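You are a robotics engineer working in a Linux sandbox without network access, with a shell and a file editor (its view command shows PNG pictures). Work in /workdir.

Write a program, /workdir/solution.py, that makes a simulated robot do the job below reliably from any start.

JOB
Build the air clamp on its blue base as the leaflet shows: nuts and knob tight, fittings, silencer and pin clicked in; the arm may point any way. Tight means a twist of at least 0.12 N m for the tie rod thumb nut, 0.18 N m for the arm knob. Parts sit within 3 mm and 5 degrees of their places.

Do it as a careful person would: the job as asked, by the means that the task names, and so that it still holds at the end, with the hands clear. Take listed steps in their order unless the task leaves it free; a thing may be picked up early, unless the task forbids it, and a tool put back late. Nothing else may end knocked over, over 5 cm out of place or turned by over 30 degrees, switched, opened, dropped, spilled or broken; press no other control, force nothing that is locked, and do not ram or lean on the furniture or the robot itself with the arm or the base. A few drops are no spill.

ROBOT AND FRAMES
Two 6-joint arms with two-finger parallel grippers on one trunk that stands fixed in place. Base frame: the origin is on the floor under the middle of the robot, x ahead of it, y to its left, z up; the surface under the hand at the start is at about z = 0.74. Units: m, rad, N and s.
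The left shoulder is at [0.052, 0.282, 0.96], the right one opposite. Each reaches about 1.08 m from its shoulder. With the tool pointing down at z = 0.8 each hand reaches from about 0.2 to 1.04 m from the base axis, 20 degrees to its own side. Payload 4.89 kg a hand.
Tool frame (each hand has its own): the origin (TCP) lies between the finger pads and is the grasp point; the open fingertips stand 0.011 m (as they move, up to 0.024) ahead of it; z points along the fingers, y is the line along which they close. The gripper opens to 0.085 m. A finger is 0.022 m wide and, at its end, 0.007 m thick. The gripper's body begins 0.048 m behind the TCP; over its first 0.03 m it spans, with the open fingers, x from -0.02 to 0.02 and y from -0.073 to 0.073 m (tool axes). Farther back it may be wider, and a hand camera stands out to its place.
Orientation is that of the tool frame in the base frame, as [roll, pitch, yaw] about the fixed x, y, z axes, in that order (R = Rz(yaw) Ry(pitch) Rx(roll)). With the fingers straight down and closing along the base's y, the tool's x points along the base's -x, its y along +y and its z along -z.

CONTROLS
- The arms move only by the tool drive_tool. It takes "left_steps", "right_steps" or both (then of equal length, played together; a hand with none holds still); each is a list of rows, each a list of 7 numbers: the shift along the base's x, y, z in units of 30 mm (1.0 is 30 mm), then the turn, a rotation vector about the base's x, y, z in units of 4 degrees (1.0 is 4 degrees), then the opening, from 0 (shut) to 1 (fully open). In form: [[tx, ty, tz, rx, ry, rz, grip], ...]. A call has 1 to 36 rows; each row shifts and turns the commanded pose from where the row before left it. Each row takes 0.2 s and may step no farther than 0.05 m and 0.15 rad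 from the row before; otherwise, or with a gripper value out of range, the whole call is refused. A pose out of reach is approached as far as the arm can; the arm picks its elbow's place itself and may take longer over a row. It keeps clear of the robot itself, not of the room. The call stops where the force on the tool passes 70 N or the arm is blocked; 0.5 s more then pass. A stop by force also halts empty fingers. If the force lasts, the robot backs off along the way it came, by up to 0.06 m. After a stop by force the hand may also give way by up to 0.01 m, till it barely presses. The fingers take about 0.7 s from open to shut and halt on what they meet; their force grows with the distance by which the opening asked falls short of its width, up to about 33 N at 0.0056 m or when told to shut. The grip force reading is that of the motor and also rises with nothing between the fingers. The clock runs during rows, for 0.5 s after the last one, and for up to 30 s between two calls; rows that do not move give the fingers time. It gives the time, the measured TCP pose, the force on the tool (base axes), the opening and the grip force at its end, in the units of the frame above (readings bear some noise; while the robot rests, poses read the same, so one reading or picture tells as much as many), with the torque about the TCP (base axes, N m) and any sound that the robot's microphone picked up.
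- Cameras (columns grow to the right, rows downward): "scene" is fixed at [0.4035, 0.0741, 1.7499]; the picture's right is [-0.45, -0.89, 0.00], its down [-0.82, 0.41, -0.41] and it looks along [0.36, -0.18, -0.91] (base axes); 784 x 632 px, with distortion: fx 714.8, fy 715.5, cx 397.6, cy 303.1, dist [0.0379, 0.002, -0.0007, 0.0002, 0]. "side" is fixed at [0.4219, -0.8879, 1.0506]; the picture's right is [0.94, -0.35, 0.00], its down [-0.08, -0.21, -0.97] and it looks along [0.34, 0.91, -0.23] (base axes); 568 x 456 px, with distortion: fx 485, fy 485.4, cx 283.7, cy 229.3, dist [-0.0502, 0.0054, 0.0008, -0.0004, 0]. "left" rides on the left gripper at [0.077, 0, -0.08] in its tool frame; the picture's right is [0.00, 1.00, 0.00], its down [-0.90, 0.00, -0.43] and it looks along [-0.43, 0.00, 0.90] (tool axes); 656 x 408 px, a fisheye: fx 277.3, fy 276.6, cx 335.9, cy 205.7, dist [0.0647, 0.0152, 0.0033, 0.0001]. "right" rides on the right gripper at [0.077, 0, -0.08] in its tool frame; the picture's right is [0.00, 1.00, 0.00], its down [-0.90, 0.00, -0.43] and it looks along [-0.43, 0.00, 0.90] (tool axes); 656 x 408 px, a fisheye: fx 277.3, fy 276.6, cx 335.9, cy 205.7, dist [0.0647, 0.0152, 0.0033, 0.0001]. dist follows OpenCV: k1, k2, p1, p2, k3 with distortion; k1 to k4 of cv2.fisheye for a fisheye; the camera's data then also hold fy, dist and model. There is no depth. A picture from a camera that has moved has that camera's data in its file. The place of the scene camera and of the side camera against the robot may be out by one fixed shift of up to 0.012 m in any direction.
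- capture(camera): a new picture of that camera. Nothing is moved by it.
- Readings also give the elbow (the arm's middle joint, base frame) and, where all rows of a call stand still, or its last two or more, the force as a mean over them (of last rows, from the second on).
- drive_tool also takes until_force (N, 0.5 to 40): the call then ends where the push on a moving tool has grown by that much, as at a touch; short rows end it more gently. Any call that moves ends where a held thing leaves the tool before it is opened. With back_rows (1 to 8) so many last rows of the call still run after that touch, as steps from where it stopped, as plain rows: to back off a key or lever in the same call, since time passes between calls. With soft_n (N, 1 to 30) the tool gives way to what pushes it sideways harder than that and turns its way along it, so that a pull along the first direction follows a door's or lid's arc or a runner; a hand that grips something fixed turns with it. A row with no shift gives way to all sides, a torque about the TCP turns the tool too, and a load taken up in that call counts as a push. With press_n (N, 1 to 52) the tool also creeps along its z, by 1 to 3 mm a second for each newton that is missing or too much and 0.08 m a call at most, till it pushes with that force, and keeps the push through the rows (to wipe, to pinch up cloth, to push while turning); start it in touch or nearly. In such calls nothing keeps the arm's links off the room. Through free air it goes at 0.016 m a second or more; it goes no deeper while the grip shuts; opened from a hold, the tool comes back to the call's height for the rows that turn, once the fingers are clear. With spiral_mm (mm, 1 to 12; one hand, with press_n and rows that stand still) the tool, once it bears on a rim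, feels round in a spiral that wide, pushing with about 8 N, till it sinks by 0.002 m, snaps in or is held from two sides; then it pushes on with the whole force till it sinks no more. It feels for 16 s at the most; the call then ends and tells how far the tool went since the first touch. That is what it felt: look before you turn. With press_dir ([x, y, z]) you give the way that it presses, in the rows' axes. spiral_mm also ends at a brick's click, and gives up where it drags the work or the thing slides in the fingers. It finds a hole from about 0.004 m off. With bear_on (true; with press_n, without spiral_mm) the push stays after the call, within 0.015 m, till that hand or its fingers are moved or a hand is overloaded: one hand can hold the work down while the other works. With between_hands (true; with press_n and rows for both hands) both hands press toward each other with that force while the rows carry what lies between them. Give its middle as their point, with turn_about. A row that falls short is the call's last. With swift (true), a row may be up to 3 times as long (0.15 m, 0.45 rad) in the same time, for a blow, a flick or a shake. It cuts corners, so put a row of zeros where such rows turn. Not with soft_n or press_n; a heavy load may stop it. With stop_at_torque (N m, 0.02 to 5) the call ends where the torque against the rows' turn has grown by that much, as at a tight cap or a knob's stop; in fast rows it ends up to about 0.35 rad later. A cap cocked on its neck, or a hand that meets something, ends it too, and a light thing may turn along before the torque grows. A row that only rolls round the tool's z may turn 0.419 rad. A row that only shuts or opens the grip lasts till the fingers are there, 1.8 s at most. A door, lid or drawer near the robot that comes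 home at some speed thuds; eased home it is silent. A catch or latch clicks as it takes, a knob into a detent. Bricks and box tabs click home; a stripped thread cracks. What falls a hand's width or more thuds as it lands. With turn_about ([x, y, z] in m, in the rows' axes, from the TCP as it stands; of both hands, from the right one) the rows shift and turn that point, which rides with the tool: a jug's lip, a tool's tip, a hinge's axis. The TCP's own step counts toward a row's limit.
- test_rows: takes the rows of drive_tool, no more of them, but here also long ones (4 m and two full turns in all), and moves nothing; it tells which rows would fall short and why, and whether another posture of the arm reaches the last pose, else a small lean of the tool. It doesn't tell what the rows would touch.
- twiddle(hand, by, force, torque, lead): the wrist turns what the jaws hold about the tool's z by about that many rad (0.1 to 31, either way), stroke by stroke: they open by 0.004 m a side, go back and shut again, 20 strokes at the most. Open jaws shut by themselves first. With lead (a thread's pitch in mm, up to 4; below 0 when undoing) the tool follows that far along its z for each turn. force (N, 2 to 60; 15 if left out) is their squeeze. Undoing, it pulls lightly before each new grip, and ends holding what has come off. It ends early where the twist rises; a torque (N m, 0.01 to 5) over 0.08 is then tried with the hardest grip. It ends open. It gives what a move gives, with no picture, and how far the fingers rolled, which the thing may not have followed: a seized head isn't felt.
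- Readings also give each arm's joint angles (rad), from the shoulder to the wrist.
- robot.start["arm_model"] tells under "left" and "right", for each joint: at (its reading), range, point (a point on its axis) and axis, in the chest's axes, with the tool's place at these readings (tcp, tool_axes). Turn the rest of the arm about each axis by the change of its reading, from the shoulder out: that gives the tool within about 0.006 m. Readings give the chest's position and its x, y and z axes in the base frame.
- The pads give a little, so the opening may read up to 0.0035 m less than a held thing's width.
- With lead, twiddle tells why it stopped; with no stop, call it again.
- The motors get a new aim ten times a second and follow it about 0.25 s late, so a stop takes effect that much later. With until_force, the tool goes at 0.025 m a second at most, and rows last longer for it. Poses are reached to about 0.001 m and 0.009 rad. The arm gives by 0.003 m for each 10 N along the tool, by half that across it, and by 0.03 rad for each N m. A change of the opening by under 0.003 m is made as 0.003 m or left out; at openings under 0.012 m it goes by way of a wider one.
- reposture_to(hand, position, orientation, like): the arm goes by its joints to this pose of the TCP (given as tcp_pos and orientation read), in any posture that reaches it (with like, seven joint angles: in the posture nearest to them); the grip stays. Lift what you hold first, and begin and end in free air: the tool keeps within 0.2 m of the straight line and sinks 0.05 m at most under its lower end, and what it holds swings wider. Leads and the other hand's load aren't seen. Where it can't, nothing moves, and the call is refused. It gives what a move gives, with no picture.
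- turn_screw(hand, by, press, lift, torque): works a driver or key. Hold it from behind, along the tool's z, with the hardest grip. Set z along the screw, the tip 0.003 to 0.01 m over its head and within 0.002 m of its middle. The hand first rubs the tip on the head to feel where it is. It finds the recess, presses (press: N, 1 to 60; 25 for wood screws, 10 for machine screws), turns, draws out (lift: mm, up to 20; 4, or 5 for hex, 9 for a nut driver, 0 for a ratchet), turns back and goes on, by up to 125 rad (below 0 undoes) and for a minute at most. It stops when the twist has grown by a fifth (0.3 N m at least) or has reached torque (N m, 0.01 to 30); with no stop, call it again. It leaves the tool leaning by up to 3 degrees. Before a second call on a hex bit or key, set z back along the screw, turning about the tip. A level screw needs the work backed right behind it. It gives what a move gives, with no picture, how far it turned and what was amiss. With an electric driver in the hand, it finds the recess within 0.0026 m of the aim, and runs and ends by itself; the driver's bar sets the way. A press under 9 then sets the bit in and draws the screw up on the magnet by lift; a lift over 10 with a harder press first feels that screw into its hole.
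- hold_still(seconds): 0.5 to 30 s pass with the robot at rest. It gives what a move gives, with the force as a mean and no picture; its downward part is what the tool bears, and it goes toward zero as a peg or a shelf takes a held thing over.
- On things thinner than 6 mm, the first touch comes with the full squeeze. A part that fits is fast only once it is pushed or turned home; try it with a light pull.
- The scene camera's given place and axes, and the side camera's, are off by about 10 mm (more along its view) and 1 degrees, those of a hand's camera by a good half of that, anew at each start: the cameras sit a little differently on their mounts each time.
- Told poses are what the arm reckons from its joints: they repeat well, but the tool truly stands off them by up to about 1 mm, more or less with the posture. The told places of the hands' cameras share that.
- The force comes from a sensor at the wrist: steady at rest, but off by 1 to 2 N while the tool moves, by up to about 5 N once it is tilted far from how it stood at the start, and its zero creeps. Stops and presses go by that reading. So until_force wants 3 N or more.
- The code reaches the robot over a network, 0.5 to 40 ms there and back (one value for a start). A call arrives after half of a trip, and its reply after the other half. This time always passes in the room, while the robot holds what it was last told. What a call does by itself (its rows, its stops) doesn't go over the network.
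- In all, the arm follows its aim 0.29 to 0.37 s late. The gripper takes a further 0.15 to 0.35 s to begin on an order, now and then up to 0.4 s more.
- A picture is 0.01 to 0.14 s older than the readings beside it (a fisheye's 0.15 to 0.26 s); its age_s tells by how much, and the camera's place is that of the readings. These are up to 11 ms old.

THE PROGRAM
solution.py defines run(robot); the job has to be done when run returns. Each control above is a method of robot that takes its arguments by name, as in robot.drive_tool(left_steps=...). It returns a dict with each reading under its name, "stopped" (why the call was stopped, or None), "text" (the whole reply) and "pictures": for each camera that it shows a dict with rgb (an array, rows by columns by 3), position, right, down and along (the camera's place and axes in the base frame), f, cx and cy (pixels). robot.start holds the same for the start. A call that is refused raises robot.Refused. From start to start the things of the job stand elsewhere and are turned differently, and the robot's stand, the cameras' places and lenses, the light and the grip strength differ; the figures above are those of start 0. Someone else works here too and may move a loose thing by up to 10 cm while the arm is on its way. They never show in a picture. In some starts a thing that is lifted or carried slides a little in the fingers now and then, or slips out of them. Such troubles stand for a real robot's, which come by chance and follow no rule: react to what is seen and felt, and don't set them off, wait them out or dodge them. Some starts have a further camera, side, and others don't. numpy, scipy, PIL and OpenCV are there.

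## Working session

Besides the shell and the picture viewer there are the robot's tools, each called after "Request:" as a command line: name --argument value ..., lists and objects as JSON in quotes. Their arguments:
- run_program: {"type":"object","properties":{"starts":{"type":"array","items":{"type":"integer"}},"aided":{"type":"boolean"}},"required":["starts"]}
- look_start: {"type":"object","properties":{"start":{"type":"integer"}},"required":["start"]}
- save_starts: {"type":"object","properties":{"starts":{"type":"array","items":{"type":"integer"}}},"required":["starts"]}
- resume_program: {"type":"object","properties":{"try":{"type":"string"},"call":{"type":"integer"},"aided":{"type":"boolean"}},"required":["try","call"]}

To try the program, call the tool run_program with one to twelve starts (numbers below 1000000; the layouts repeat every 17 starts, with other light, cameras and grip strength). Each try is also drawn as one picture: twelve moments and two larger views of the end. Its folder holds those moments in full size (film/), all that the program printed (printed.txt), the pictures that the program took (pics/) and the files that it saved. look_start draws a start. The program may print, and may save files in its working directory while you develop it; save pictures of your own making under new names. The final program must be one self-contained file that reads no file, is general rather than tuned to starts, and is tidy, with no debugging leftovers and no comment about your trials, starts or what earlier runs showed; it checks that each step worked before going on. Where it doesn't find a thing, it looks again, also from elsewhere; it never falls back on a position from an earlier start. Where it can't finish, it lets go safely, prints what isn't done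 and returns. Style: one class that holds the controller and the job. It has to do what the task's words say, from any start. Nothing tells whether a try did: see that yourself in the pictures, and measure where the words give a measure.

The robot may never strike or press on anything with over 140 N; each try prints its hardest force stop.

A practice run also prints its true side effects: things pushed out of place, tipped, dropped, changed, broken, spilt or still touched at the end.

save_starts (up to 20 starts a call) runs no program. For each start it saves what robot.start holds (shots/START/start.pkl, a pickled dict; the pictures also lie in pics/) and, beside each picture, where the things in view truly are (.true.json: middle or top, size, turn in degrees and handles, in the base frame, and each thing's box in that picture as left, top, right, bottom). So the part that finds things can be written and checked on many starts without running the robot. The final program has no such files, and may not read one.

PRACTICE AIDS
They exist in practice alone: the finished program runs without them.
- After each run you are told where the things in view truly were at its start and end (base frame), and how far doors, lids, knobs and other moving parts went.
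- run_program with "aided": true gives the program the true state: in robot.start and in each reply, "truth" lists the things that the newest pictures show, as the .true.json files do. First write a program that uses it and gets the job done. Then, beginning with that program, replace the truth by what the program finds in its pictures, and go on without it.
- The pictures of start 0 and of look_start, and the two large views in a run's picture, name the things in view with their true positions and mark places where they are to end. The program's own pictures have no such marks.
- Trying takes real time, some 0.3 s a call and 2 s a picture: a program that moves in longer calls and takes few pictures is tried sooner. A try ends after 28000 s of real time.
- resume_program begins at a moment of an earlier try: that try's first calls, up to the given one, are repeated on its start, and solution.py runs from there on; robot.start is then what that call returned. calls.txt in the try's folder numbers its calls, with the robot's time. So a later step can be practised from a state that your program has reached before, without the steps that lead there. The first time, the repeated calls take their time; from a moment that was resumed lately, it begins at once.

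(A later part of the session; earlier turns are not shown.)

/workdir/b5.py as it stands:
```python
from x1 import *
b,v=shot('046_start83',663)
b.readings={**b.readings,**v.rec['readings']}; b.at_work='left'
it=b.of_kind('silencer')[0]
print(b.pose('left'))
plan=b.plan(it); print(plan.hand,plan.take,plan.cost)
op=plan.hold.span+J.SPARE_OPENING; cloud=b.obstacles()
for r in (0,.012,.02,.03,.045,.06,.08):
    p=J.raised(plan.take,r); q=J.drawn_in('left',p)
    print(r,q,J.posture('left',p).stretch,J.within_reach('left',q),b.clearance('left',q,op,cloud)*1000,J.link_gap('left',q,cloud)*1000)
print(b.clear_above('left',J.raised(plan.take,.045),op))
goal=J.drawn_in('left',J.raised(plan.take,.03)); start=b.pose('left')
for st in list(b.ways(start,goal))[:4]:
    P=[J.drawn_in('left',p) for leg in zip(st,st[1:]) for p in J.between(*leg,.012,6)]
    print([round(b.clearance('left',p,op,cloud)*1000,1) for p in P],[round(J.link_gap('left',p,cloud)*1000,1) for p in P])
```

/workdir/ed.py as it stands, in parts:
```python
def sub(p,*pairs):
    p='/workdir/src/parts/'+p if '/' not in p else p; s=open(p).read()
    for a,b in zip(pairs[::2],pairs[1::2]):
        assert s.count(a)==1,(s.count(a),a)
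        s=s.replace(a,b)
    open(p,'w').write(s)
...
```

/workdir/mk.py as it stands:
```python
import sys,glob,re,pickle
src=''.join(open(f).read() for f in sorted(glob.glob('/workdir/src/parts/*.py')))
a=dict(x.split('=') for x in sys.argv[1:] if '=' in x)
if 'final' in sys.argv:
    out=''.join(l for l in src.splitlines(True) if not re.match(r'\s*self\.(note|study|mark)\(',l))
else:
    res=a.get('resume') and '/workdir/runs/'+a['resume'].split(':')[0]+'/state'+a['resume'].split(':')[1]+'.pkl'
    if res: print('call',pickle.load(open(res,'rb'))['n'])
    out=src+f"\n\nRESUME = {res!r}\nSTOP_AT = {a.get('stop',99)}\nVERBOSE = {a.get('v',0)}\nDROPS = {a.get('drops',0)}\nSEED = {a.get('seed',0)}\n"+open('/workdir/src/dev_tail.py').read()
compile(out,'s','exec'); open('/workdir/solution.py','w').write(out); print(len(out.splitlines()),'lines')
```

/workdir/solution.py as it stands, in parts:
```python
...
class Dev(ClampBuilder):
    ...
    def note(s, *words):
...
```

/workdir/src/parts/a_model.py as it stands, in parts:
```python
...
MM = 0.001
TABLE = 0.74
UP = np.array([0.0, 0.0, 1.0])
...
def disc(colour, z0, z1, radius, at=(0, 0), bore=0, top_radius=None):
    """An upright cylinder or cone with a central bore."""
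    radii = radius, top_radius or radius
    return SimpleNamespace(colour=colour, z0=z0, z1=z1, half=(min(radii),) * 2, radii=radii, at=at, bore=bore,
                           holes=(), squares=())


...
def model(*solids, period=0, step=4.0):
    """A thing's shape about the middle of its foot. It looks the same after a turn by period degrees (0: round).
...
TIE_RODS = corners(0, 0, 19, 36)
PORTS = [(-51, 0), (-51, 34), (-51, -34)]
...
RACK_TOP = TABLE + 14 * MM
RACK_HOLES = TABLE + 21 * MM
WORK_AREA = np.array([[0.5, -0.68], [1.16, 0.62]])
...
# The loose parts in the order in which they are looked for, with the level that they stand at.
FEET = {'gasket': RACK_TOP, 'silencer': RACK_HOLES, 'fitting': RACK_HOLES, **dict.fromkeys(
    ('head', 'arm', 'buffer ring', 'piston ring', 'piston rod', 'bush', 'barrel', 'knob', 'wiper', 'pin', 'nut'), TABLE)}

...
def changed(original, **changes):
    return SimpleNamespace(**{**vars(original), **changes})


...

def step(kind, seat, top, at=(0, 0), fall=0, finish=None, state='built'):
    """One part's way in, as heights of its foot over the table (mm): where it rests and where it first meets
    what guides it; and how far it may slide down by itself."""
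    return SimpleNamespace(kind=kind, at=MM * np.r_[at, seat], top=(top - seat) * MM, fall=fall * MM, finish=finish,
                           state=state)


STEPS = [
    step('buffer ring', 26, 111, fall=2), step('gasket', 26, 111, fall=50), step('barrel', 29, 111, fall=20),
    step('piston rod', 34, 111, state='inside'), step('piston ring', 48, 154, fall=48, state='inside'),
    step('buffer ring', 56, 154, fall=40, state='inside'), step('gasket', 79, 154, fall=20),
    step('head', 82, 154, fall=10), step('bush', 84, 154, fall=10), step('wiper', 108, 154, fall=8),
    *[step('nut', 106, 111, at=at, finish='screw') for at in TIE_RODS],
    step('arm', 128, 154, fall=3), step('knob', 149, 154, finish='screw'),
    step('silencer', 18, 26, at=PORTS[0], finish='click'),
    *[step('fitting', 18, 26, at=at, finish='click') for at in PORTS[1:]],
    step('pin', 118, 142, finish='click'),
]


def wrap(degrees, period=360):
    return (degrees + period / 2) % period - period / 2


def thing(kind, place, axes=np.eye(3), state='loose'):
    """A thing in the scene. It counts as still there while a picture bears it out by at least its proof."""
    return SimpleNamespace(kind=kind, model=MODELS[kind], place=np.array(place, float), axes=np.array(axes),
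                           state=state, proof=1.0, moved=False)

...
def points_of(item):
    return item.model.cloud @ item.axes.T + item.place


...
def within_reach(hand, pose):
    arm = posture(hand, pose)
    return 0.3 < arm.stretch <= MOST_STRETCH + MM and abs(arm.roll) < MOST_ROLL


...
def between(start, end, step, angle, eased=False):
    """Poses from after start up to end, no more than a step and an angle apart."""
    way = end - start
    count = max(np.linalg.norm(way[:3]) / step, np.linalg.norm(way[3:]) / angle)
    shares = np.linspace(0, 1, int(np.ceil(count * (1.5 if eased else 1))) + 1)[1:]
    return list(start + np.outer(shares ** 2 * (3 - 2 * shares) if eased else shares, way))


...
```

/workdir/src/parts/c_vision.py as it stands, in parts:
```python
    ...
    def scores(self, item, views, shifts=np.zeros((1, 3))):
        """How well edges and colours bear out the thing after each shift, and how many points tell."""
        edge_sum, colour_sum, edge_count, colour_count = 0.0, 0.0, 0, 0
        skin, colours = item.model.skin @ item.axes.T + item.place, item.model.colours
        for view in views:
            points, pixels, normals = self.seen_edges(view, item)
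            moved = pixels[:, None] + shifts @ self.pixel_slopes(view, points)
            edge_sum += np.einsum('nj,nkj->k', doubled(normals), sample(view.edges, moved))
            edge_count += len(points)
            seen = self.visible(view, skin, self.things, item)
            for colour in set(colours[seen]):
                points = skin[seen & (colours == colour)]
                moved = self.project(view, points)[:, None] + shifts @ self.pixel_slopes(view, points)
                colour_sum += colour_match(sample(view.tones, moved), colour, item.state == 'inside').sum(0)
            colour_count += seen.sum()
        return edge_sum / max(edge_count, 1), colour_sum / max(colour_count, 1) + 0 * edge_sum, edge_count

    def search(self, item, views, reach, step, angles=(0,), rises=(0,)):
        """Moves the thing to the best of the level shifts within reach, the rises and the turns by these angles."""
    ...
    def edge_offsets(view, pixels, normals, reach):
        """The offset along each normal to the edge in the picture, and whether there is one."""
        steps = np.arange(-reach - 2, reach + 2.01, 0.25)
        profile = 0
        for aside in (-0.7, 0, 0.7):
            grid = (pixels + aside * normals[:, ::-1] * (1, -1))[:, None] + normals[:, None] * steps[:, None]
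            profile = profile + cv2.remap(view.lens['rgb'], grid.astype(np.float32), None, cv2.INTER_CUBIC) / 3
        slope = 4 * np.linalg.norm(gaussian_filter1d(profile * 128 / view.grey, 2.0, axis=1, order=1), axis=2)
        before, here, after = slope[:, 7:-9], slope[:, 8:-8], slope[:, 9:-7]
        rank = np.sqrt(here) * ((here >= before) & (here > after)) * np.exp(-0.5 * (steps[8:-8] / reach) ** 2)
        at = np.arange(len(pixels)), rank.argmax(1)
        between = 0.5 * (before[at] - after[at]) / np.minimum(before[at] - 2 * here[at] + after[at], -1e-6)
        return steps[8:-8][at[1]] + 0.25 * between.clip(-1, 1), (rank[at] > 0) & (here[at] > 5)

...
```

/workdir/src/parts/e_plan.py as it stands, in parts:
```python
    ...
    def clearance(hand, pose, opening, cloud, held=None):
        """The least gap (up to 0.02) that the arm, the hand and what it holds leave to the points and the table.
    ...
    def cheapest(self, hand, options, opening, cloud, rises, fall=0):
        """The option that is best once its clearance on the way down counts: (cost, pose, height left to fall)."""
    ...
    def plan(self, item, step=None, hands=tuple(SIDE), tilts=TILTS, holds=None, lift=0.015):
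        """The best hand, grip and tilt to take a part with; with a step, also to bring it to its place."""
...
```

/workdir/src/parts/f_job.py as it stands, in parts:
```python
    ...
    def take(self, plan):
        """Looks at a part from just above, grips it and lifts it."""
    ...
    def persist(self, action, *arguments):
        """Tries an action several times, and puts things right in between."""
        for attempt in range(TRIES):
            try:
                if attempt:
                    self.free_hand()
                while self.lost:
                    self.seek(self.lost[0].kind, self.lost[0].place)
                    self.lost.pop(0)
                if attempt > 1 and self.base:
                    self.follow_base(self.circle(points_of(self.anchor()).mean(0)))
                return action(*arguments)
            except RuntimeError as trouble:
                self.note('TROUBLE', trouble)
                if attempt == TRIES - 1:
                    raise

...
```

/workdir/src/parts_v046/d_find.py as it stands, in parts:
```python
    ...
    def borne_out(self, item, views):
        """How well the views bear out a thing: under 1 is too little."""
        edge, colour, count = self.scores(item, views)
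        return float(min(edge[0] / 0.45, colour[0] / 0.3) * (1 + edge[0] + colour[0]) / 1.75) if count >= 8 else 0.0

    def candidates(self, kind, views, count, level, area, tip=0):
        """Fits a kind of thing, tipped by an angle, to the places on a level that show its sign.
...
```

```bash
cd /workdir && python - <<'E'
from ed import *
sub('c_vision.py',"        edge_sum, colour_sum, edge_count, colour_count = 0.0, 0.0, 0, 0\n","        (edge_sum, colour_sum), edge_count, colour_count = np.zeros((2, len(shifts))), 0, 0\n",
" + 0 * edge_sum, edge_count",", edge_count")
E
python mk.py final; awk 'length>120{print FILENAME":"FNR": "length": "$0}' solution.py; python -m pyflakes solution.py 2>&1 | head; python - <<'E'
import re,ast,collections
s=open('/workdir/solution.py').read(); t=ast.parse(s)
names=[n.name for n in ast.walk(t) if isinstance(n,ast.FunctionDef)]+[x.id for n in t.body if isinstance(n,ast.Assign) for x in n.targets if isinstance(x,ast.Name)]
print([n for n in names if len(re.findall(r'\b'+n+r'\b',s))<2])
for f in ast.walk(t):
    if isinstance(f,ast.FunctionDef):
        st={n.id for n in ast.walk(f) if isinstance(n,ast.Name) and isinstance(n.ctx,ast.Store)}|{a.arg for a in f.args.args}
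        ld={n.id for n in ast.walk(f) if isinstance(n,ast.Name) and isinstance(n.ctx,ast.Load)}
        if st-ld-{'_'}: print(f.name,st-ld)
        sh=(st)&set(n for n in names if re.search(r'^(def '+n+r'\(|'+n+' =)',s,re.M))
        if sh: print('   shadows',f.name,sh)
E
```

```text
1790 lines
solution.py:175: 121:     'silencer': model(disc('steel', 0, 9, 3.9), disc('orange', 9, 21, 6.9), disc('orange', 21, 37, 6.9, top_radius=4.4)),
solution.py:203: 121:     ('head', 'arm', 'buffer ring', 'piston ring', 'piston rod', 'bush', 'barrel', 'knob', 'wiper', 'pin', 'nut'), TABLE)}
solution.py:214: 125:     return SimpleNamespace(width=width * MM, span=width * MM, low=low * MM, top=top * MM, yaw=yaw, aside=aside * MM, ahead=0)
solution.py:445: 122:     holds = [changed(hold, yaw=hold.yaw + np.degrees(slant), span=hold.width / np.cos(slant) + 0.022 * np.tan(abs(slant)))
solution.py:689: 128:         view.tones = np.dstack([red - green, blue - green, brightness, np.minimum(brightness - shade, 0.45)]).astype(np.float16)
solution.py:942: 124:                     rough.append((self.search(twin, near[:3], 0.006, 0.002, end_for_end + np.arange(-6, 7, 3)), twin, near))
solution.py:961: 128:         fits = [(self.borne_out(item, near), item) for item, near in self.candidates(kind, views, count, FEET[kind], WORK_AREA)]
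solution.py:1041: 121:         clouds = [points_of(item) + (item.state == 'loose') * 3 * MM * UP for item in self.things if item is not without]
solution.py:1143: 125:                 put = self.cheapest(hand, puts, hold.width + 0.008, others, np.arange(0, step.top + 0.012, 0.008), step.fall)
solution.py:1146: 122:                 best = SimpleNamespace(cost=cost, item=item, hand=hand, hold=hold, take=take[1], put=put[1], short=put[2])
solution.py:1663: 123:                 if all(within_reach(plan.hand, pose) and self.clearance(plan.hand, pose, 0, others) > MM for pose in path):
python3.13: No module named pyflakes
['run', '__init__']
   shadows spread {'step'}
   shadows circle {'step'}
   shadows line {'step'}
   shadows solid_skin {'step'}
   shadows between {'step'}
   shadows search {'step'}
   shadows edge_offsets {'between'}
   shadows refine {'step'}
   shadows calibrate {'step'}
   shadows candidates {'step'}
   shadows find_leaflet {'step'}
   shadows plan {'step'}
   shadows missing {'step'}
   shadows set_down {'step'}
   shadows lower {'step'}
   shadows peck {'step'}
   shadows lift_off {'step'}
   shadows check_way_up {'step'}
   shadows insert {'step'}
   shadows target_of {'step'}
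   shadows clear_shadow {'step'}
   shadows choose {'step'}
   shadows bring {'step'}
   shadows mount {'step'}
   shadows build {'step'}
```

```bash
cd /workdir && python - <<'E'
from ed import *
import re
sub('a_model.py',
"    'silencer': model(disc('steel', 0, 9, 3.9), disc('orange', 9, 21, 6.9), disc('orange', 21, 37, 6.9, top_radius=4.4)),",
"    'silencer': model(disc('steel', 0, 9, 3.9), disc('orange', 9, 21, 6.9),\n                      disc('orange', 21, 37, 6.9, top_radius=4.4)),",
"""FEET = {'gasket': RACK_TOP, 'silencer': RACK_HOLES, 'fitting': RACK_HOLES, **dict.fromkeys(
    ('head', 'arm', 'buffer ring', 'piston ring', 'piston rod', 'bush', 'barrel', 'knob', 'wiper', 'pin', 'nut'), TABLE)}""",
"""FEET = {'gasket': RACK_TOP, 'silencer': RACK_HOLES, 'fitting': RACK_HOLES, 'head': TABLE, 'arm': TABLE,
        'buffer ring': TABLE, 'piston ring': TABLE, 'piston rod': TABLE, 'bush': TABLE, 'barrel': TABLE, 'knob': TABLE,
        'wiper': TABLE, 'pin': TABLE, 'nut': TABLE}""",
"yaw=yaw, aside=aside * MM, ahead=0)","yaw=yaw,\n                           aside=aside * MM, ahead=0)",
"""    holds = [changed(hold, yaw=hold.yaw + np.degrees(slant), span=hold.width / np.cos(slant) + 0.022 * np.tan(abs(slant)))
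             for slant in np.radians((-12, 12, -25, 25, -45, 45))]""",
"""    holds = [changed(hold, yaw=hold.yaw + np.degrees(slant),
                     span=hold.width / np.cos(slant) + 0.022 * np.tan(abs(slant)))
             for slant in np.radians((-12, 12, -25, 25, -45, 45))]""",
"def step(kind, seat","def fit_in(kind, seat")
p='/workdir/src/parts/a_model.py'; s=open(p).read()
i=s.index('STEPS = ['); j=s.index('def wrap(')
s=s[:i]+"""STEPS = [
    fit_in('buffer ring', 26, 111, fall=2),
    fit_in('gasket', 26, 111, fall=50),
    fit_in('barrel', 29, 111, fall=20),
    fit_in('piston rod', 34, 111, state='inside'),
    fit_in('piston ring', 48, 154, fall=48, state='inside'),
    fit_in('buffer ring', 56, 154, fall=40, state='inside'),
    fit_in('gasket', 79, 154, fall=20),
    fit_in('head', 82, 154, fall=10),
    fit_in('bush', 84, 154, fall=10),
    fit_in('wiper', 108, 154, fall=8),
    *[fit_in('nut', 106, 111, at=at, finish='screw') for at in TIE_RODS],
    fit_in('arm', 128, 154, fall=3),
    fit_in('knob', 149, 154, finish='screw'),
    fit_in('silencer', 18, 26, at=PORTS[0], finish='click'),
    *[fit_in('fitting', 18, 26, at=at, finish='click') for at in PORTS[1:]],
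    fit_in('pin', 118, 142, finish='click'),
]


"""+s[j:]
s=s.replace('''    """One part's way in, as heights of its foot over the table (mm): where it rests and where it first meets
    what guides it; and how far it may slide down by itself."""''','''    """A step of the leaflet, as heights of the part's foot over the table (mm): where it rests and where it first
    meets what guides it; and how far it may slide down by itself."""''')
open(p,'w').write(s)
sub('c_vision.py',"""        view.tones = np.dstack([red - green, blue - green, brightness, np.minimum(brightness - shade, 0.45)]).astype(np.float16)
""","""        unshaded = np.minimum(brightness - shade, 0.45)
        view.tones = np.dstack([red - green, blue - green, brightness, unshaded]).astype(np.float16)
""",
"        between = 0.5 *","        fraction = 0.5 *","0.25 * between.clip","0.25 * fraction.clip")
sub('d_find.py',"""                    rough.append((self.search(twin, near[:3], 0.006, 0.002, end_for_end + np.arange(-6, 7, 3)), twin, near))
""","""                    score = self.search(twin, near[:3], 0.006, 0.002, end_for_end + np.arange(-6, 7, 3))
                    rough.append((score, twin, near))
""",
"""        fits = [(self.borne_out(item, near), item) for item, near in self.candidates(kind, views, count, FEET[kind], WORK_AREA)]
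""","""        fits = [(self.borne_out(item, near), item)
                for item, near in self.candidates(kind, views, count, FEET[kind], WORK_AREA)]
""")
sub('e_plan.py',"""        clouds = [points_of(item) + (item.state == 'loose') * 3 * MM * UP for item in self.things if item is not without]
""","""        clouds = [points_of(item) + (item.state == 'loose') * 3 * MM * UP
                  for item in self.things if item is not without]
""",
"""                put = self.cheapest(hand, puts, hold.width + 0.008, others, np.arange(0, step.top + 0.012, 0.008), step.fall)
""","""                rises = np.arange(0, step.top + 0.012, 0.008)
                put = self.cheapest(hand, puts, hold.width + 0.008, others, rises, step.fall)
""",
"""take=take[1], put=put[1], short=put[2])""","""take=take[1], put=put[1],
                                       short=put[2])""")
sub('f_job.py',"""                if all(within_reach(plan.hand, pose) and self.clearance(plan.hand, pose, 0, others) > MM for pose in path):
""","""                if all(within_reach(plan.hand, pose) and self.clearance(plan.hand, pose, 0, others) > MM
                       for pose in path):
""",
"""        except RuntimeError as trouble:
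            print(f'Stopped, as {trouble}. Not done:',""","""        except Exception as trouble:
            self.note('FATAL', _tb.format_exc())
            print(f'Stopped, as {trouble}. Not done:',""")
E
python mk.py final; awk 'length>120{print FILENAME":"FNR": "length}' solution.py; python mk.py; python b5.py 2>&1 | head -3
```

```text
1808 lines
1976 lines
[   0.786   -0.157    0.882 -107.316   25.898]
right [ 0.782 -0.166  0.768 72.55   0.   ] 10.690939361593264
0 [ 0.769 -0.158  0.768 72.55   0.   ] 0.8221665569772455 True -3.481679513406069 219.73350568164278
```

Request:
run_program --starts '[91,92,93,94,95,96,97,98,99,100,101,102]'

```text
start 91: the program ran to its end; ended at 1377 s after 633 calls; force stops 0; side effects: none; picture: runs/047_start91/film.png
truly, at the start (base frame, m): cylinder gasket middle [0.818, 0.148, 0.755], turned -94.0 degrees; cylinder gasket middle [0.904, 0.143, 0.755], turned -88.0 degrees; buffer ring middle [0.875, -0.039, 0.744], turned 138.0 degrees; buffer ring middle [1.053, 0.207, 0.744], turned -170.0 degrees; cylinder barrel middle [0.761, -0.019, 0.765], turned 117.0 degrees; piston rod middle [0.804, -0.347, 0.8], turned 158.0 degrees; piston ring middle [0.831, 0.236, 0.744], turned 108.0 degrees; cylinder head middle [0.682, -0.192, 0.749], turned -117.0 degrees; rod bush middle [0.911, -0.381, 0.752], turned -118.0 degrees; rod wiper middle [0.618, -0.47, 0.744], turned 11.0 degrees; clamp arm middle [0.673, -0.306, 0.747], turned -96.0 degrees; tie rod thumb nut middle [1.028, -0.502, 0.751], turned 22.0 degrees; tie rod thumb nut middle [0.799, -0.51, 0.751], turned 22.0 degrees; tie rod thumb nut middle [0.803, -0.454, 0.751], turned 130.0 degrees; tie rod thumb nut middle [1.006,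 -0.441, 0.751], turned -10.0 degrees; arm knob middle [0.639, -0.419, 0.749], turned 45.0 degrees
truly, at the end (base frame, m): cylinder gasket middle [0.864, -0.16, 0.767], turned -90.0 degrees; cylinder gasket middle [0.865, -0.16, 0.82], turned -90.0 degrees; buffer ring middle [0.864, -0.16, 0.77], turned -163.0 degrees; buffer ring middle [0.865, -0.16, 0.8], turned -159.0 degrees; cylinder barrel middle [0.865, -0.16, 0.794], turned -90.0 degrees; piston rod middle [0.865, -0.16, 0.834], turned -177.0 degrees; piston ring middle [0.865, -0.16, 0.792], turned 93.0 degrees; cylinder head middle [0.865, -0.16, 0.831], turned -91.0 degrees; rod bush middle [0.864, -0.16, 0.836], turned -102.0 degrees; rod wiper middle [0.864, -0.159, 0.852], turned 44.0 degrees; clamp arm middle [0.86, -0.131, 0.875], turned 98.0 degrees; tie rod thumb nut middle [0.845, -0.124, 0.851], turned 0.0 degrees; tie rod thumb nut middle [0.883, -0.196, 0.851], turned -10.0 degrees; tie rod thumb nut middle [0.845, -0.196, 0.851], turned 165.0 degrees; tie rod thumb nut middle [0.883, -0.124, 0.851], turned 4.0 degrees; arm knob middle [0.864, -0.159, 0.891], turned -39.0 degrees
The air clamp is built.
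calls 633 real 1947 cpu 96

start 92: the program ran to its end; ended at 1421 s after 629 calls; force stops 0; side effects: none; picture: runs/047_start92/film.png
truly, at the start (base frame, m): cylinder gasket middle [0.813, 0.347, 0.755], turned -94.0 degrees; cylinder gasket middle [0.903, 0.349, 0.755], turned -91.0 degrees; buffer ring middle [0.818, 0.259, 0.744], turned -100.0 degrees; buffer ring middle [0.676, 0.354, 0.744], turned 121.0 degrees; cylinder barrel middle [0.987, 0.292, 0.765], turned -81.0 degrees; piston rod middle [0.89, 0.434, 0.8], turned 91.0 degrees; piston ring middle [0.777, 0.17, 0.744], turned 176.0 degrees; cylinder head middle [0.736, 0.079, 0.749], turned 77.0 degrees; rod bush middle [0.65, -0.295, 0.752], turned 9.0 degrees; rod wiper middle [0.658, 0.055, 0.744], turned 30.0 degrees; clamp arm middle [0.746, -0.05, 0.747], turned 87.0 degrees; tie rod thumb nut middle [0.929, 0.183, 0.751], turned -24.0 degrees; tie rod thumb nut middle [0.625, -0.142, 0.751], turned 103.0 degrees; tie rod thumb nut middle [0.935, -0.202, 0.751], turned 113.0 degrees; tie rod thumb nut middle [0.88, -0.152, 0.751], turned 33.0 degrees; arm knob middle [0.866, -0.253, 0.749], turned 33.0 degrees
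truly, at the end (base frame, m): cylinder gasket middle [0.864, 0.04, 0.767], turned 90.0 degrees; cylinder gasket middle [0.864, 0.04, 0.82], turned -90.0 degrees; buffer ring middle [0.864, 0.04, 0.77], turned -164.0 degrees; buffer ring middle [0.864, 0.04, 0.8], turned 123.0 degrees; cylinder barrel middle [0.864, 0.04, 0.794], turned -90.0 degrees; piston rod middle [0.864, 0.04, 0.834], turned 73.0 degrees; piston ring middle [0.864, 0.04, 0.792], turned -169.0 degrees; cylinder head middle [0.864, 0.04, 0.831], turned 89.0 degrees; rod bush middle [0.864, 0.04, 0.836], turned 46.0 degrees; rod wiper middle [0.864, 0.04, 0.852], turned 34.0 degrees; clamp arm middle [0.858, 0.011, 0.875], turned -102.0 degrees; tie rod thumb nut middle [0.883, 0.004, 0.851], turned -70.0 degrees; tie rod thumb nut middle [0.845, 0.004, 0.851], turned 148.0 degrees; tie rod thumb nut middle [0.883, 0.076, 0.851], turned 124.0 degrees; tie rod thumb nut middle [0.845, 0.076, 0.851], turned 0.0 degrees; arm knob middle [0.864, 0.039, 0.891], turned -58.0 degrees
The air clamp is built.
calls 629 real 2109 cpu 100

start 93: the program ran to its end; ended at 1568 s after 685 calls; force stops 0; side effects: none; picture: runs/047_start93/film.png
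truly, at the start (base frame, m): cylinder gasket middle [0.818, 0.342, 0.755], turned -92.0 degrees; cylinder gasket middle [0.903, 0.345, 0.755], turned -90.0 degrees; buffer ring middle [0.754, 0.306, 0.744], turned -149.0 degrees; buffer ring middle [0.681, 0.334, 0.744], turned 150.0 degrees; cylinder barrel middle [0.933, 0.192, 0.765], turned 26.0 degrees; piston rod middle [0.721, 0.485, 0.8], turned 15.0 degrees; piston ring middle [0.797, 0.493, 0.744], turned 37.0 degrees; cylinder head middle [0.781, 0.185, 0.749], turned -165.0 degrees; rod bush middle [0.857, -0.348, 0.752], turned -58.0 degrees; rod wiper middle [0.798, -0.156, 0.744], turned 39.0 degrees; clamp arm middle [0.678, 0.182, 0.747], turned -63.0 degrees; tie rod thumb nut middle [0.874, -0.289, 0.751], turned -89.0 degrees; tie rod thumb nut middle [0.942, -0.068, 0.751], turned -91.0 degrees; tie rod thumb nut middle [0.978, -0.285, 0.751], turned -165.0 degrees; tie rod thumb nut middle [0.767, -0.217, 0.751], turned -17.0 degrees; arm knob middle [0.762, -0.436, 0.749], turned -136.0 degrees
truly, at the end (base frame, m): cylinder gasket middle [0.865, 0.04, 0.767], turned 90.0 degrees; cylinder gasket middle [0.864, 0.039, 0.82], turned -91.0 degrees; buffer ring middle [0.864, 0.04, 0.77], turned 137.0 degrees; buffer ring middle [0.864, 0.04, 0.8], turned 108.0 degrees; cylinder barrel middle [0.864, 0.04, 0.794], turned -90.0 degrees; piston rod middle [0.864, 0.04, 0.834], turned -18.0 degrees; piston ring middle [0.864, 0.04, 0.792], turned -17.0 degrees; cylinder head middle [0.864, 0.039, 0.831], turned 90.0 degrees; rod bush middle [0.864, 0.039, 0.836], turned -16.0 degrees; rod wiper middle [0.864, 0.039, 0.852], turned 134.0 degrees; clamp arm middle [0.858, 0.011, 0.875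], turned -102.0 degrees; tie rod thumb nut middle [0.845, 0.004, 0.851], turned -76.0 degrees; tie rod thumb nut middle [0.845, 0.076, 0.851], turned -139.0 degrees; tie rod thumb nut middle [0.883, 0.004, 0.851], turned -122.0 degrees; tie rod thumb nut middle [0.883, 0.076, 0.851], turned 27.0 degrees; arm knob middle [0.864, 0.039, 0.891], turned 143.0 degrees
4 137 TROUBLE the piston ring slipped out of the fingers
9 234 TROUBLE the wiper slipped out of the fingers
11 317 TROUBLE the fingers missed the nut
The air clamp is built.
calls 685 real 2147 cpu 124

start 94: the program ran to its end; ended at 1484 s after 656 calls; force stops 0; side effects: none; picture: runs/047_start94/film.png
truly, at the start (base frame, m): cylinder gasket middle [0.814, 0.348, 0.755], turned -89.0 degrees; cylinder gasket middle [0.894, 0.344, 0.755], turned -84.0 degrees; buffer ring middle [0.782, 0.272, 0.744], turned -90.0 degrees; buffer ring middle [0.75, 0.453, 0.744], turned 58.0 degrees; cylinder barrel middle [0.696, 0.166, 0.765], turned -82.0 degrees; piston rod middle [0.644, 0.058, 0.8], turned -75.0 degrees; piston ring middle [0.702, 0.292, 0.744], turned 142.0 degrees; cylinder head middle [0.913, 0.191, 0.749], turned 134.0 degrees; rod bush middle [0.868, -0.264, 0.752], turned 121.0 degrees; rod wiper middle [0.797, -0.309, 0.744], turned 99.0 degrees; clamp arm middle [0.661, -0.089, 0.747], turned -63.0 degrees; tie rod thumb nut middle [0.824, 0.213, 0.751], turned -168.0 degrees; tie rod thumb nut middle [1.054, -0.184, 0.751], turned -3.0 degrees; tie rod thumb nut middle [0.824, -0.159, 0.751], turned 105.0 degrees; tie rod thumb nut middle [1.05, -0.227, 0.751], turned 68.0 degrees; arm knob middle [0.701, 0.011, 0.749], turned 166.0 degrees
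truly, at the end (base frame, m): cylinder gasket middle [0.864, 0.04, 0.767], turned 90.0 degrees; cylinder gasket middle [0.864, 0.039, 0.82], turned 91.0 degrees; buffer ring middle [0.865, 0.04, 0.8], turned -143.0 degrees; buffer ring middle [0.864, 0.04, 0.77], turned -33.0 degrees; cylinder barrel middle [0.864, 0.039, 0.794], turned -89.0 degrees; piston rod middle [0.864, 0.039, 0.834], turned -109.0 degrees; cylinder head middle [0.864, 0.039, 0.831], turned 90.0 degrees; rod bush middle [0.864, 0.039, 0.836], turned 169.0 degrees; rod wiper middle [0.864, 0.039, 0.852], turned 163.0 degrees; clamp arm middle [0.858, 0.01, 0.874], turned -103.0 degrees; tie rod thumb nut middle [0.883, 0.004, 0.851], turned 144.0 degrees; tie rod thumb nut middle [0.845, 0.076, 0.851], turned -25.0 degrees; tie rod thumb nut middle [0.845, 0.004, 0.851], turned 106.0 degrees; tie rod thumb nut middle [0.883, 0.076, 0.851], turned 95.0 degrees; arm knob middle [0.864, 0.038, 0.891], turned 39.0 degrees; pressure pin middle [0.851, -0.021, 0.876], turned -12.0 degrees
The air clamp is built.
calls 656 real 2289 cpu 97

start 95: the program ran to its end; ended at 1506 s after 660 calls; force stops 0; side effects: none; picture: runs/047_start95/film.png
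truly, at the start (base frame, m): cylinder gasket middle [0.815, 0.295, 0.755], turned -90.0 degrees; cylinder gasket middle [0.907, 0.292, 0.755], turned -87.0 degrees; buffer ring middle [0.649, 0.344, 0.744], turned -34.0 degrees; buffer ring middle [0.715, 0.332, 0.744], turned -72.0 degrees; cylinder barrel middle [0.853, 0.117, 0.765], turned 21.0 degrees; piston rod middle [0.694, 0.269, 0.8], turned -162.0 degrees; piston ring middle [0.738, 0.017, 0.744], turned -116.0 degrees; cylinder head middle [0.742, 0.443, 0.749], turned -11.0 degrees; rod bush middle [0.872, -0.143, 0.752], turned -33.0 degrees; rod wiper middle [0.679, 0.038, 0.744], turned -83.0 degrees; clamp arm middle [0.657, -0.105, 0.747], turned 148.0 degrees; tie rod thumb nut middle [0.956, -0.348, 0.751], turned -172.0 degrees; tie rod thumb nut middle [0.975, -0.077, 0.751], turned -32.0 degrees; tie rod thumb nut middle [0.655, -0.269, 0.751], turned 155.0 degrees; tie rod thumb nut middle [0.92, -0.233, 0.751], turned -156.0 degrees; arm knob middle [0.814, -0.209, 0.749], turned 163.0 degrees
truly, at the end (base frame, m): cylinder gasket middle [0.864, -0.01, 0.82], turned -90.0 degrees; cylinder gasket middle [0.863, -0.01, 0.767], turned -90.0 degrees; buffer ring middle [0.864, -0.011, 0.77], turned -127.0 degrees; buffer ring middle [0.864, -0.011, 0.8], turned -84.0 degrees; cylinder barrel middle [0.864, -0.011, 0.794], turned -90.0 degrees; piston rod middle [0.864, -0.011, 0.834], turned -177.0 degrees; piston ring middle [0.864, -0.011, 0.792], turned -107.0 degrees; cylinder head middle [0.865, -0.011, 0.831], turned -90.0 degrees; rod bush middle [0.864, -0.011, 0.836], turned -169.0 degrees; rod wiper middle [0.864, -0.01, 0.852], turned -101.0 degrees; clamp arm middle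 [0.859, 0.018, 0.875], turned 99.0 degrees; tie rod thumb nut middle [0.883, 0.026, 0.851], turned -158.0 degrees; tie rod thumb nut middle [0.845, 0.026, 0.851], turned -51.0 degrees; tie rod thumb nut middle [0.845, -0.046, 0.851], turned 173.0 degrees; tie rod thumb nut middle [0.883, -0.046, 0.851], turned 156.0 degrees; arm knob middle [0.864, -0.01, 0.891], turned 60.0 degrees
8 191 TROUBLE the bush slipped out of the fingers
13 404 TROUBLE the nut is not where it was
The air clamp is built.
calls 660 real 2130 cpu 135

start 96: the program ran to its end; ended at 1445 s after 648 calls; force stops 0; side effects: none; picture: runs/047_start96/film.png
truly, at the start (base frame, m): cylinder gasket middle [0.815, 0.245, 0.755], turned -90.0 degrees; cylinder gasket middle [0.904, 0.241, 0.755], turned -91.0 degrees; buffer ring middle [0.89, 0.064, 0.744], turned -128.0 degrees; buffer ring middle [0.767, 0.336, 0.744], turned 175.0 degrees; cylinder barrel middle [0.771, 0.115, 0.765], turned -1.0 degrees; piston rod middle [0.984, 0.097, 0.8], turned -35.0 degrees; piston ring middle [0.689, -0.011, 0.744], turned 52.0 degrees; cylinder head middle [0.665, -0.102, 0.749], turned 145.0 degrees; rod bush middle [0.952, -0.234, 0.752], turned 26.0 degrees; rod wiper middle [0.741, 0.058, 0.744], turned 2.0 degrees; clamp arm middle [0.725, 0.219, 0.747], turned 105.0 degrees; tie rod thumb nut middle [0.898, -0.323, 0.751], turned -20.0 degrees; tie rod thumb nut middle [0.627, -0.379, 0.751], turned 51.0 degrees; tie rod thumb nut middle [0.803, -0.48, 0.751], turned -46.0 degrees; tie rod thumb nut middle [0.677, -0.298, 0.751], turned 42.0 degrees; arm knob middle [0.848, -0.207, 0.749], turned 88.0 degrees
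truly, at the end (base frame, m): cylinder gasket middle [0.864, -0.06, 0.767], turned -90.0 degrees; cylinder gasket middle [0.864, -0.061, 0.82], turned -90.0 degrees; buffer ring middle [0.865, -0.06, 0.8], turned -160.0 degrees; buffer ring middle [0.864, -0.061, 0.77], turned -156.0 degrees; cylinder barrel middle [0.864, -0.06, 0.794], turned 90.0 degrees; piston rod middle [0.864, -0.06, 0.834], turned -89.0 degrees; piston ring middle [0.865, -0.061, 0.792], turned -10.0 degrees; cylinder head middle [0.864, -0.06, 0.831], turned 89.0 degrees; rod bush middle [0.864, -0.06, 0.836], turned 46.0 degrees; rod wiper middle [0.864, -0.06, 0.852], turned -13.0 degrees; clamp arm middle [0.861, -0.031, 0.875], turned 97.0 degrees; tie rod thumb nut middle [0.883, -0.024, 0.851], turned -8.0 degrees; tie rod thumb nut middle [0.845, -0.024, 0.851], turned 16.0 degrees; tie rod thumb nut middle [0.845, -0.096, 0.851], turned -3.0 degrees; tie rod thumb nut middle [0.883, -0.096, 0.851], turned -9.0 degrees; arm knob middle [0.864, -0.059, 0.891], turned -21.0 degrees
The air clamp is built.
calls 648 real 2128 cpu 108

start 97: the program ran to its end; ended at 1459 s after 634 calls; force stops 0; side effects: none; picture: runs/047_start97/film.png
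truly, at the start (base frame, m): cylinder gasket middle [0.819, 0.196, 0.755], turned -92.0 degrees; cylinder gasket middle [0.906, 0.196, 0.755], turned -90.0 degrees; buffer ring middle [0.856, -0.262, 0.744], turned -110.0 degrees; buffer ring middle [0.655, -0.129, 0.744], turned -124.0 degrees; cylinder barrel middle [0.948, 0.061, 0.765], turned 14.0 degrees; piston rod middle [0.664, 0.05, 0.8], turned -68.0 degrees; piston ring middle [0.778, 0.329, 0.744], turned -19.0 degrees; cylinder head middle [0.824, 0.051, 0.749], turned 72.0 degrees; rod bush middle [0.63, -0.183, 0.752], turned 81.0 degrees; rod wiper middle [0.818, -0.402, 0.744], turned -121.0 degrees; clamp arm middle [0.708, -0.212, 0.747], turned -23.0 degrees; tie rod thumb nut middle [0.73, -0.095, 0.751], turned -100.0 degrees; tie rod thumb nut middle [0.727, 0.076, 0.751], turned -3.0 degrees; tie rod thumb nut middle [0.89, -0.381, 0.751], turned -68.0 degrees; tie rod thumb nut middle [0.952, -0.148, 0.751], turned -102.0 degrees; arm knob middle [0.643, -0.338, 0.749], turned 156.0 degrees
truly, at the end (base frame, m): cylinder gasket middle [0.863, -0.11, 0.767], turned -90.0 degrees; cylinder gasket middle [0.863, -0.109, 0.82], turned -90.0 degrees; buffer ring middle [0.863, -0.11, 0.8], turned -96.0 degrees; buffer ring middle [0.863, -0.11, 0.77], turned -61.0 degrees; cylinder barrel middle [0.863, -0.11, 0.794], turned 90.0 degrees; piston rod middle [0.863, -0.109, 0.834], turned -89.0 degrees; piston ring middle [0.863, -0.11, 0.792], turned -51.0 degrees; cylinder head middle [0.863, -0.109, 0.831], turned 91.0 degrees; rod bush middle [0.863, -0.109, 0.836], turned 79.0 degrees; rod wiper middle [0.863, -0.109, 0.852], turned -87.0 degrees; clamp arm middle [0.86, -0.08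, 0.875], turned 97.0 degrees; tie rod thumb nut middle [0.844, -0.146, 0.851], turned -97.0 degrees; tie rod thumb nut middle [0.882, -0.145, 0.851], turned -82.0 degrees; tie rod thumb nut middle [0.881, -0.073, 0.851], turned -55.0 degrees; tie rod thumb nut middle [0.843, -0.074, 0.851], turned 30.0 degrees; arm knob middle [0.863, -0.108, 0.891], turned 59.0 degrees
The air clamp is built.
calls 634 real 2231 cpu 101

start 98: the program ran to its end; ended at 1419 s after 641 calls; force stops 0; side effects: none; picture: runs/047_start98/film.png
truly, at the start (base frame, m): cylinder gasket middle [0.825, 0.345, 0.755], turned -89.0 degrees; cylinder gasket middle [0.903, 0.344, 0.755], turned -98.0 degrees; buffer ring middle [0.971, 0.082, 0.744], turned -105.0 degrees; buffer ring middle [0.808, 0.47, 0.744], turned -161.0 degrees; cylinder barrel middle [0.897, 0.193, 0.765], turned 167.0 degrees; piston rod middle [0.801, -0.143, 0.8], turned -130.0 degrees; piston ring middle [0.758, 0.223, 0.744], turned 112.0 degrees; cylinder head middle [0.656, 0.317, 0.749], turned 46.0 degrees; rod bush middle [0.659, -0.278, 0.752], turned -54.0 degrees; rod wiper middle [0.851, -0.277, 0.744], turned -27.0 degrees; clamp arm middle [0.651, 0.0, 0.747], turned -10.0 degrees; tie rod thumb nut middle [0.95, 0.131, 0.751], turned -173.0 degrees; tie rod thumb nut middle [0.67, -0.19, 0.751], turned -2.0 degrees; tie rod thumb nut middle [0.909, -0.066, 0.751], turned 161.0 degrees; tie rod thumb nut middle [0.898, -0.183, 0.751], turned 115.0 degrees; arm knob middle [0.864, -0.119, 0.749], turned -63.0 degrees
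truly, at the end (base frame, m): cylinder gasket middle [0.864, 0.04, 0.82], turned -90.0 degrees; cylinder gasket middle [0.865, 0.039, 0.767], turned 90.0 degrees; buffer ring middle [0.864, 0.04, 0.8], turned -78.0 degrees; buffer ring middle [0.864, 0.04, 0.77], turned 123.0 degrees; cylinder barrel middle [0.864, 0.039, 0.794], turned 90.0 degrees; piston rod middle [0.864, 0.039, 0.834], turned -109.0 degrees; piston ring middle [0.864, 0.04, 0.792], turned 102.0 degrees; cylinder head middle [0.864, 0.04, 0.831], turned -90.0 degrees; rod bush middle [0.864, 0.039, 0.836], turned -12.0 degrees; rod wiper middle [0.864, 0.039, 0.852], turned 6.0 degrees; clamp arm middle [0.858, 0.011, 0.875], turned -103.0 degrees; tie rod thumb nut middle [0.883, 0.075, 0.851], turned -146.0 degrees; tie rod thumb nut middle [0.845, 0.004, 0.851], turned -7.0 degrees; tie rod thumb nut middle [0.845, 0.076, 0.851], turned 84.0 degrees; tie rod thumb nut middle [0.883, 0.003, 0.851], turned 156.0 degrees; arm knob middle [0.864, 0.039, 0.891], turned 173.0 degrees
The air clamp is built.
calls 641 real 2094 cpu 102

start 99: the program ran to its end; ended at 1405 s after 639 calls; force stops 0; side effects: none; picture: runs/047_start99/film.png
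truly, at the start (base frame, m): cylinder gasket middle [0.817, 0.24, 0.755], turned -93.0 degrees; cylinder gasket middle [0.903, 0.245, 0.755], turned -90.0 degrees; buffer ring middle [0.722, -0.064, 0.744], turned 167.0 degrees; buffer ring middle [0.929, 0.134, 0.744], turned 60.0 degrees; cylinder barrel middle [0.965, -0.072, 0.765], turned 94.0 degrees; piston rod middle [0.669, 0.063, 0.8], turned -124.0 degrees; piston ring middle [0.717, 0.235, 0.744], turned -3.0 degrees; cylinder head middle [0.825, 0.086, 0.749], turned 88.0 degrees; rod bush middle [0.755, -0.115, 0.752], turned -85.0 degrees; rod wiper middle [0.837, -0.167, 0.744], turned -43.0 degrees; clamp arm middle [0.667, -0.37, 0.747], turned -37.0 degrees; tie rod thumb nut middle [0.727, 0.031, 0.751], turned -119.0 degrees; tie rod thumb nut middle [0.754, -0.02, 0.751], turned 81.0 degrees; tie rod thumb nut middle [0.815, -0.344, 0.751], turned -78.0 degrees; tie rod thumb nut middle [0.664, -0.23, 0.751], turned -56.0 degrees; arm knob middle [0.78, -0.266, 0.749], turned 48.0 degrees
truly, at the end (base frame, m): cylinder gasket middle [0.864, -0.061, 0.82], turned -90.0 degrees; cylinder gasket middle [0.864, -0.06, 0.767], turned -90.0 degrees; buffer ring middle [0.864, -0.061, 0.77], turned -132.0 degrees; buffer ring middle [0.864, -0.061, 0.8], turned 1.0 degrees; cylinder barrel middle [0.864, -0.061, 0.794], turned -90.0 degrees; piston rod middle [0.864, -0.061, 0.834], turned -178.0 degrees; piston ring middle [0.864, -0.061, 0.792], turned -74.0 degrees; cylinder head middle [0.864, -0.061, 0.831], turned 90.0 degrees; rod bush middle [0.864, -0.061, 0.836], turned -82.0 degrees; rod wiper middle [0.864, -0.06, 0.852], turned -77.0 degrees; clamp arm middle [0.86, -0.032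, 0.875], turned 98.0 degrees; tie rod thumb nut middle [0.845, -0.024, 0.851], turned 149.0 degrees; tie rod thumb nut middle [0.883, -0.024, 0.851], turned 77.0 degrees; tie rod thumb nut middle [0.845, -0.096, 0.851], turned -63.0 degrees; tie rod thumb nut middle [0.883, -0.096, 0.851], turned -102.0 degrees; arm knob middle [0.864, -0.06, 0.891], turned -68.0 degrees
The air clamp is built.
calls 639 real 2034 cpu 100

start 100: the program ran to its end; ended at 1727 s after 718 calls; force stops 0; side effects: none; picture: runs/047_start100/film.png
truly, at the start (base frame, m): cylinder gasket middle [0.81, 0.35, 0.755], turned -88.0 degrees; cylinder gasket middle [0.9, 0.347, 0.755], turned -95.0 degrees; buffer ring middle [0.934, 0.278, 0.744], turned -116.0 degrees; buffer ring middle [0.71, 0.355, 0.744], turned 111.0 degrees; cylinder barrel middle [0.855, 0.194, 0.765], turned 170.0 degrees; piston rod middle [0.97, 0.214, 0.8], turned 14.0 degrees; piston ring middle [0.737, 0.286, 0.744], turned -86.0 degrees; cylinder head middle [0.683, 0.134, 0.749], turned 90.0 degrees; rod bush middle [0.802, -0.11, 0.752], turned -155.0 degrees; rod wiper middle [0.88, -0.175, 0.744], turned -29.0 degrees; clamp arm middle [0.638, -0.194, 0.747], turned -105.0 degrees; tie rod thumb nut middle [0.823, -0.157, 0.751], turned 162.0 degrees; tie rod thumb nut middle [0.966, -0.157, 0.751], turned 27.0 degrees; tie rod thumb nut middle [0.949, -0.001, 0.751], turned 165.0 degrees; tie rod thumb nut middle [0.871, -0.324, 0.751], turned 31.0 degrees; arm knob middle [0.984, -0.049, 0.749], turned -82.0 degrees
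truly, at the end (base frame, m): cylinder gasket middle [0.864, 0.04, 0.82], turned -90.0 degrees; cylinder gasket middle [0.864, 0.041, 0.767], turned 90.0 degrees; buffer ring middle [0.864, 0.041, 0.8], turned -165.0 degrees; buffer ring middle [0.864, 0.04, 0.77], turned 11.0 degrees; cylinder barrel middle [0.864, 0.04, 0.794], turned 90.0 degrees; piston rod middle [0.864, 0.04, 0.834], turned -18.0 degrees; piston ring middle [0.864, 0.041, 0.792], turned -135.0 degrees; cylinder head middle [0.865, 0.04, 0.831], turned 90.0 degrees; rod bush middle [0.864, 0.04, 0.836], turned -138.0 degrees; rod wiper middle [0.864, 0.04, 0.852], turned -14.0 degrees; clamp arm middle [0.858, 0.012, 0.875], turned -102.0 degrees; tie rod thumb nut middle [0.883, 0.004, 0.851], turned -161.0 degrees; tie rod thumb nut middle [0.883, 0.076, 0.851], turned 35.0 degrees; tie rod thumb nut middle [0.845, 0.076, 0.851], turned 42.0 degrees; tie rod thumb nut middle [0.845, 0.004, 0.851], turned 37.0 degrees; arm knob middle [0.864, 0.04, 0.891], turned 166.0 degrees
1 86 TROUBLE the gasket is not where it was
1 97 TROUBLE the gasket is not where it was
1 115 TROUBLE the gasket is not where it was
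3 191 TROUBLE the piston rod does not go in
The air clamp is built.
calls 718 real 2469 cpu 295

start 101: the program ran to its end; ended at 1403 s after 649 calls; force stops 0; side effects: none; picture: runs/047_start101/film.png
truly, at the start (base frame, m): cylinder gasket middle [0.815, 0.201, 0.755], turned -89.0 degrees; cylinder gasket middle [0.903, 0.195, 0.755], turned -90.0 degrees; buffer ring middle [0.625, 0.073, 0.744], turned -47.0 degrees; buffer ring middle [0.773, 0.11, 0.744], turned -84.0 degrees; cylinder barrel middle [0.727, 0.007, 0.765], turned 91.0 degrees; piston rod middle [0.639, -0.03, 0.8], turned 77.0 degrees; piston ring middle [0.755, 0.281, 0.744], turned -92.0 degrees; cylinder head middle [0.866, 0.057, 0.749], turned -120.0 degrees; rod bush middle [0.986, -0.048, 0.752], turned -53.0 degrees; rod wiper middle [0.72, -0.236, 0.744], turned 101.0 degrees; clamp arm middle [0.66, -0.298, 0.747], turned -67.0 degrees; tie rod thumb nut middle [0.808, -0.28, 0.751], turned 47.0 degrees; tie rod thumb nut middle [0.863, -0.308, 0.751], turned 141.0 degrees; tie rod thumb nut middle [0.719, -0.545, 0.751], turned 62.0 degrees; tie rod thumb nut middle [0.882, -0.468, 0.751], turned 102.0 degrees; arm knob middle [0.738, -0.173, 0.749], turned 52.0 degrees
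truly, at the end (base frame, m): cylinder gasket middle [0.863, -0.11, 0.767], turned -90.0 degrees; cylinder gasket middle [0.864, -0.11, 0.82], turned -90.0 degrees; buffer ring middle [0.864, -0.11, 0.77], turned -13.0 degrees; buffer ring middle [0.864, -0.11, 0.8], turned 169.0 degrees; cylinder barrel middle [0.864, -0.11, 0.794], turned 90.0 degrees; piston rod middle [0.864, -0.11, 0.834], turned 2.0 degrees; piston ring middle [0.865, -0.111, 0.792], turned 173.0 degrees; cylinder head middle [0.864, -0.11, 0.831], turned -91.0 degrees; rod bush middle [0.864, -0.11, 0.836], turned -12.0 degrees; rod wiper middle [0.864, -0.11, 0.852], turned 133.0 degrees; clamp arm middle [0.86, -0.081, 0.875], turned 98.0 degrees; tie rod thumb nut middle [0.845, -0.146, 0.851], turned 66.0 degrees; tie rod thumb nut middle [0.883, -0.146, 0.851], turned 96.0 degrees; tie rod thumb nut middle [0.845, -0.074, 0.851], turned 19.0 degrees; tie rod thumb nut middle [0.883, -0.074, 0.851], turned 123.0 degrees; arm knob middle [0.864, -0.109, 0.891], turned -74.0 degrees
The air clamp is built.
calls 649 real 2115 cpu 100

start 102: the program ran to its end; ended at 1392 s after 618 calls; force stops 0; side effects: none; picture: runs/047_start102/film.png
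truly, at the start (base frame, m): cylinder gasket middle [0.825, 0.246, 0.755], turned -92.0 degrees; cylinder gasket middle [0.903, 0.245, 0.755], turned -90.0 degrees; buffer ring middle [0.736, 0.09, 0.744], turned -37.0 degrees; buffer ring middle [0.63, 0.153, 0.744], turned 147.0 degrees; cylinder barrel middle [0.958, 0.075, 0.765], turned 2.0 degrees; piston rod middle [0.707, 0.226, 0.8], turned -149.0 degrees; piston ring middle [0.706, 0.35, 0.744], turned -165.0 degrees; cylinder head middle [0.853, 0.108, 0.749], turned -98.0 degrees; rod bush middle [0.664, -0.24, 0.752], turned 20.0 degrees; rod wiper middle [0.987, -0.031, 0.744], turned -34.0 degrees; clamp arm middle [0.797, -0.212, 0.747], turned -179.0 degrees; tie rod thumb nut middle [0.931, -0.275, 0.751], turned 171.0 degrees; tie rod thumb nut middle [0.63, -0.3, 0.751], turned 36.0 degrees; tie rod thumb nut middle [0.886, -0.211, 0.751], turned 114.0 degrees; tie rod thumb nut middle [0.663, -0.033, 0.751], turned 170.0 degrees; arm knob middle [0.804, -0.464, 0.749], turned 21.0 degrees
truly, at the end (base frame, m): cylinder gasket middle [0.864, -0.061, 0.82], turned -90.0 degrees; cylinder gasket middle [0.864, -0.06, 0.767], turned -90.0 degrees; buffer ring middle [0.864, -0.061, 0.77], turned 16.0 degrees; buffer ring middle [0.864, -0.061, 0.8], turned 131.0 degrees; cylinder barrel middle [0.864, -0.061, 0.794], turned -90.0 degrees; piston rod middle [0.864, -0.061, 0.834], turned -177.0 degrees; piston ring middle [0.864, -0.062, 0.792], turned 158.0 degrees; cylinder head middle [0.864, -0.061, 0.831], turned -90.0 degrees; rod bush middle [0.864, -0.061, 0.836], turned 34.0 degrees; rod wiper middle [0.864, -0.06, 0.852], turned -80.0 degrees; clamp arm middle [0.859, -0.032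, 0.875], turned 99.0 degrees; tie rod thumb nut middle [0.845, -0.096, 0.851], turned -174.0 degrees; tie rod thumb nut middle [0.883, -0.096, 0.851], turned -11.0 degrees; tie rod thumb nut middle [0.883, -0.024, 0.851], turned 126.0 degrees; tie rod thumb nut middle [0.845, -0.024, 0.851], turned 104.0 degrees; arm knob middle [0.864, -0.06, 0.891], turned -68.0 degrees
The air clamp is built.
calls 618 real 1998 cpu 101
```

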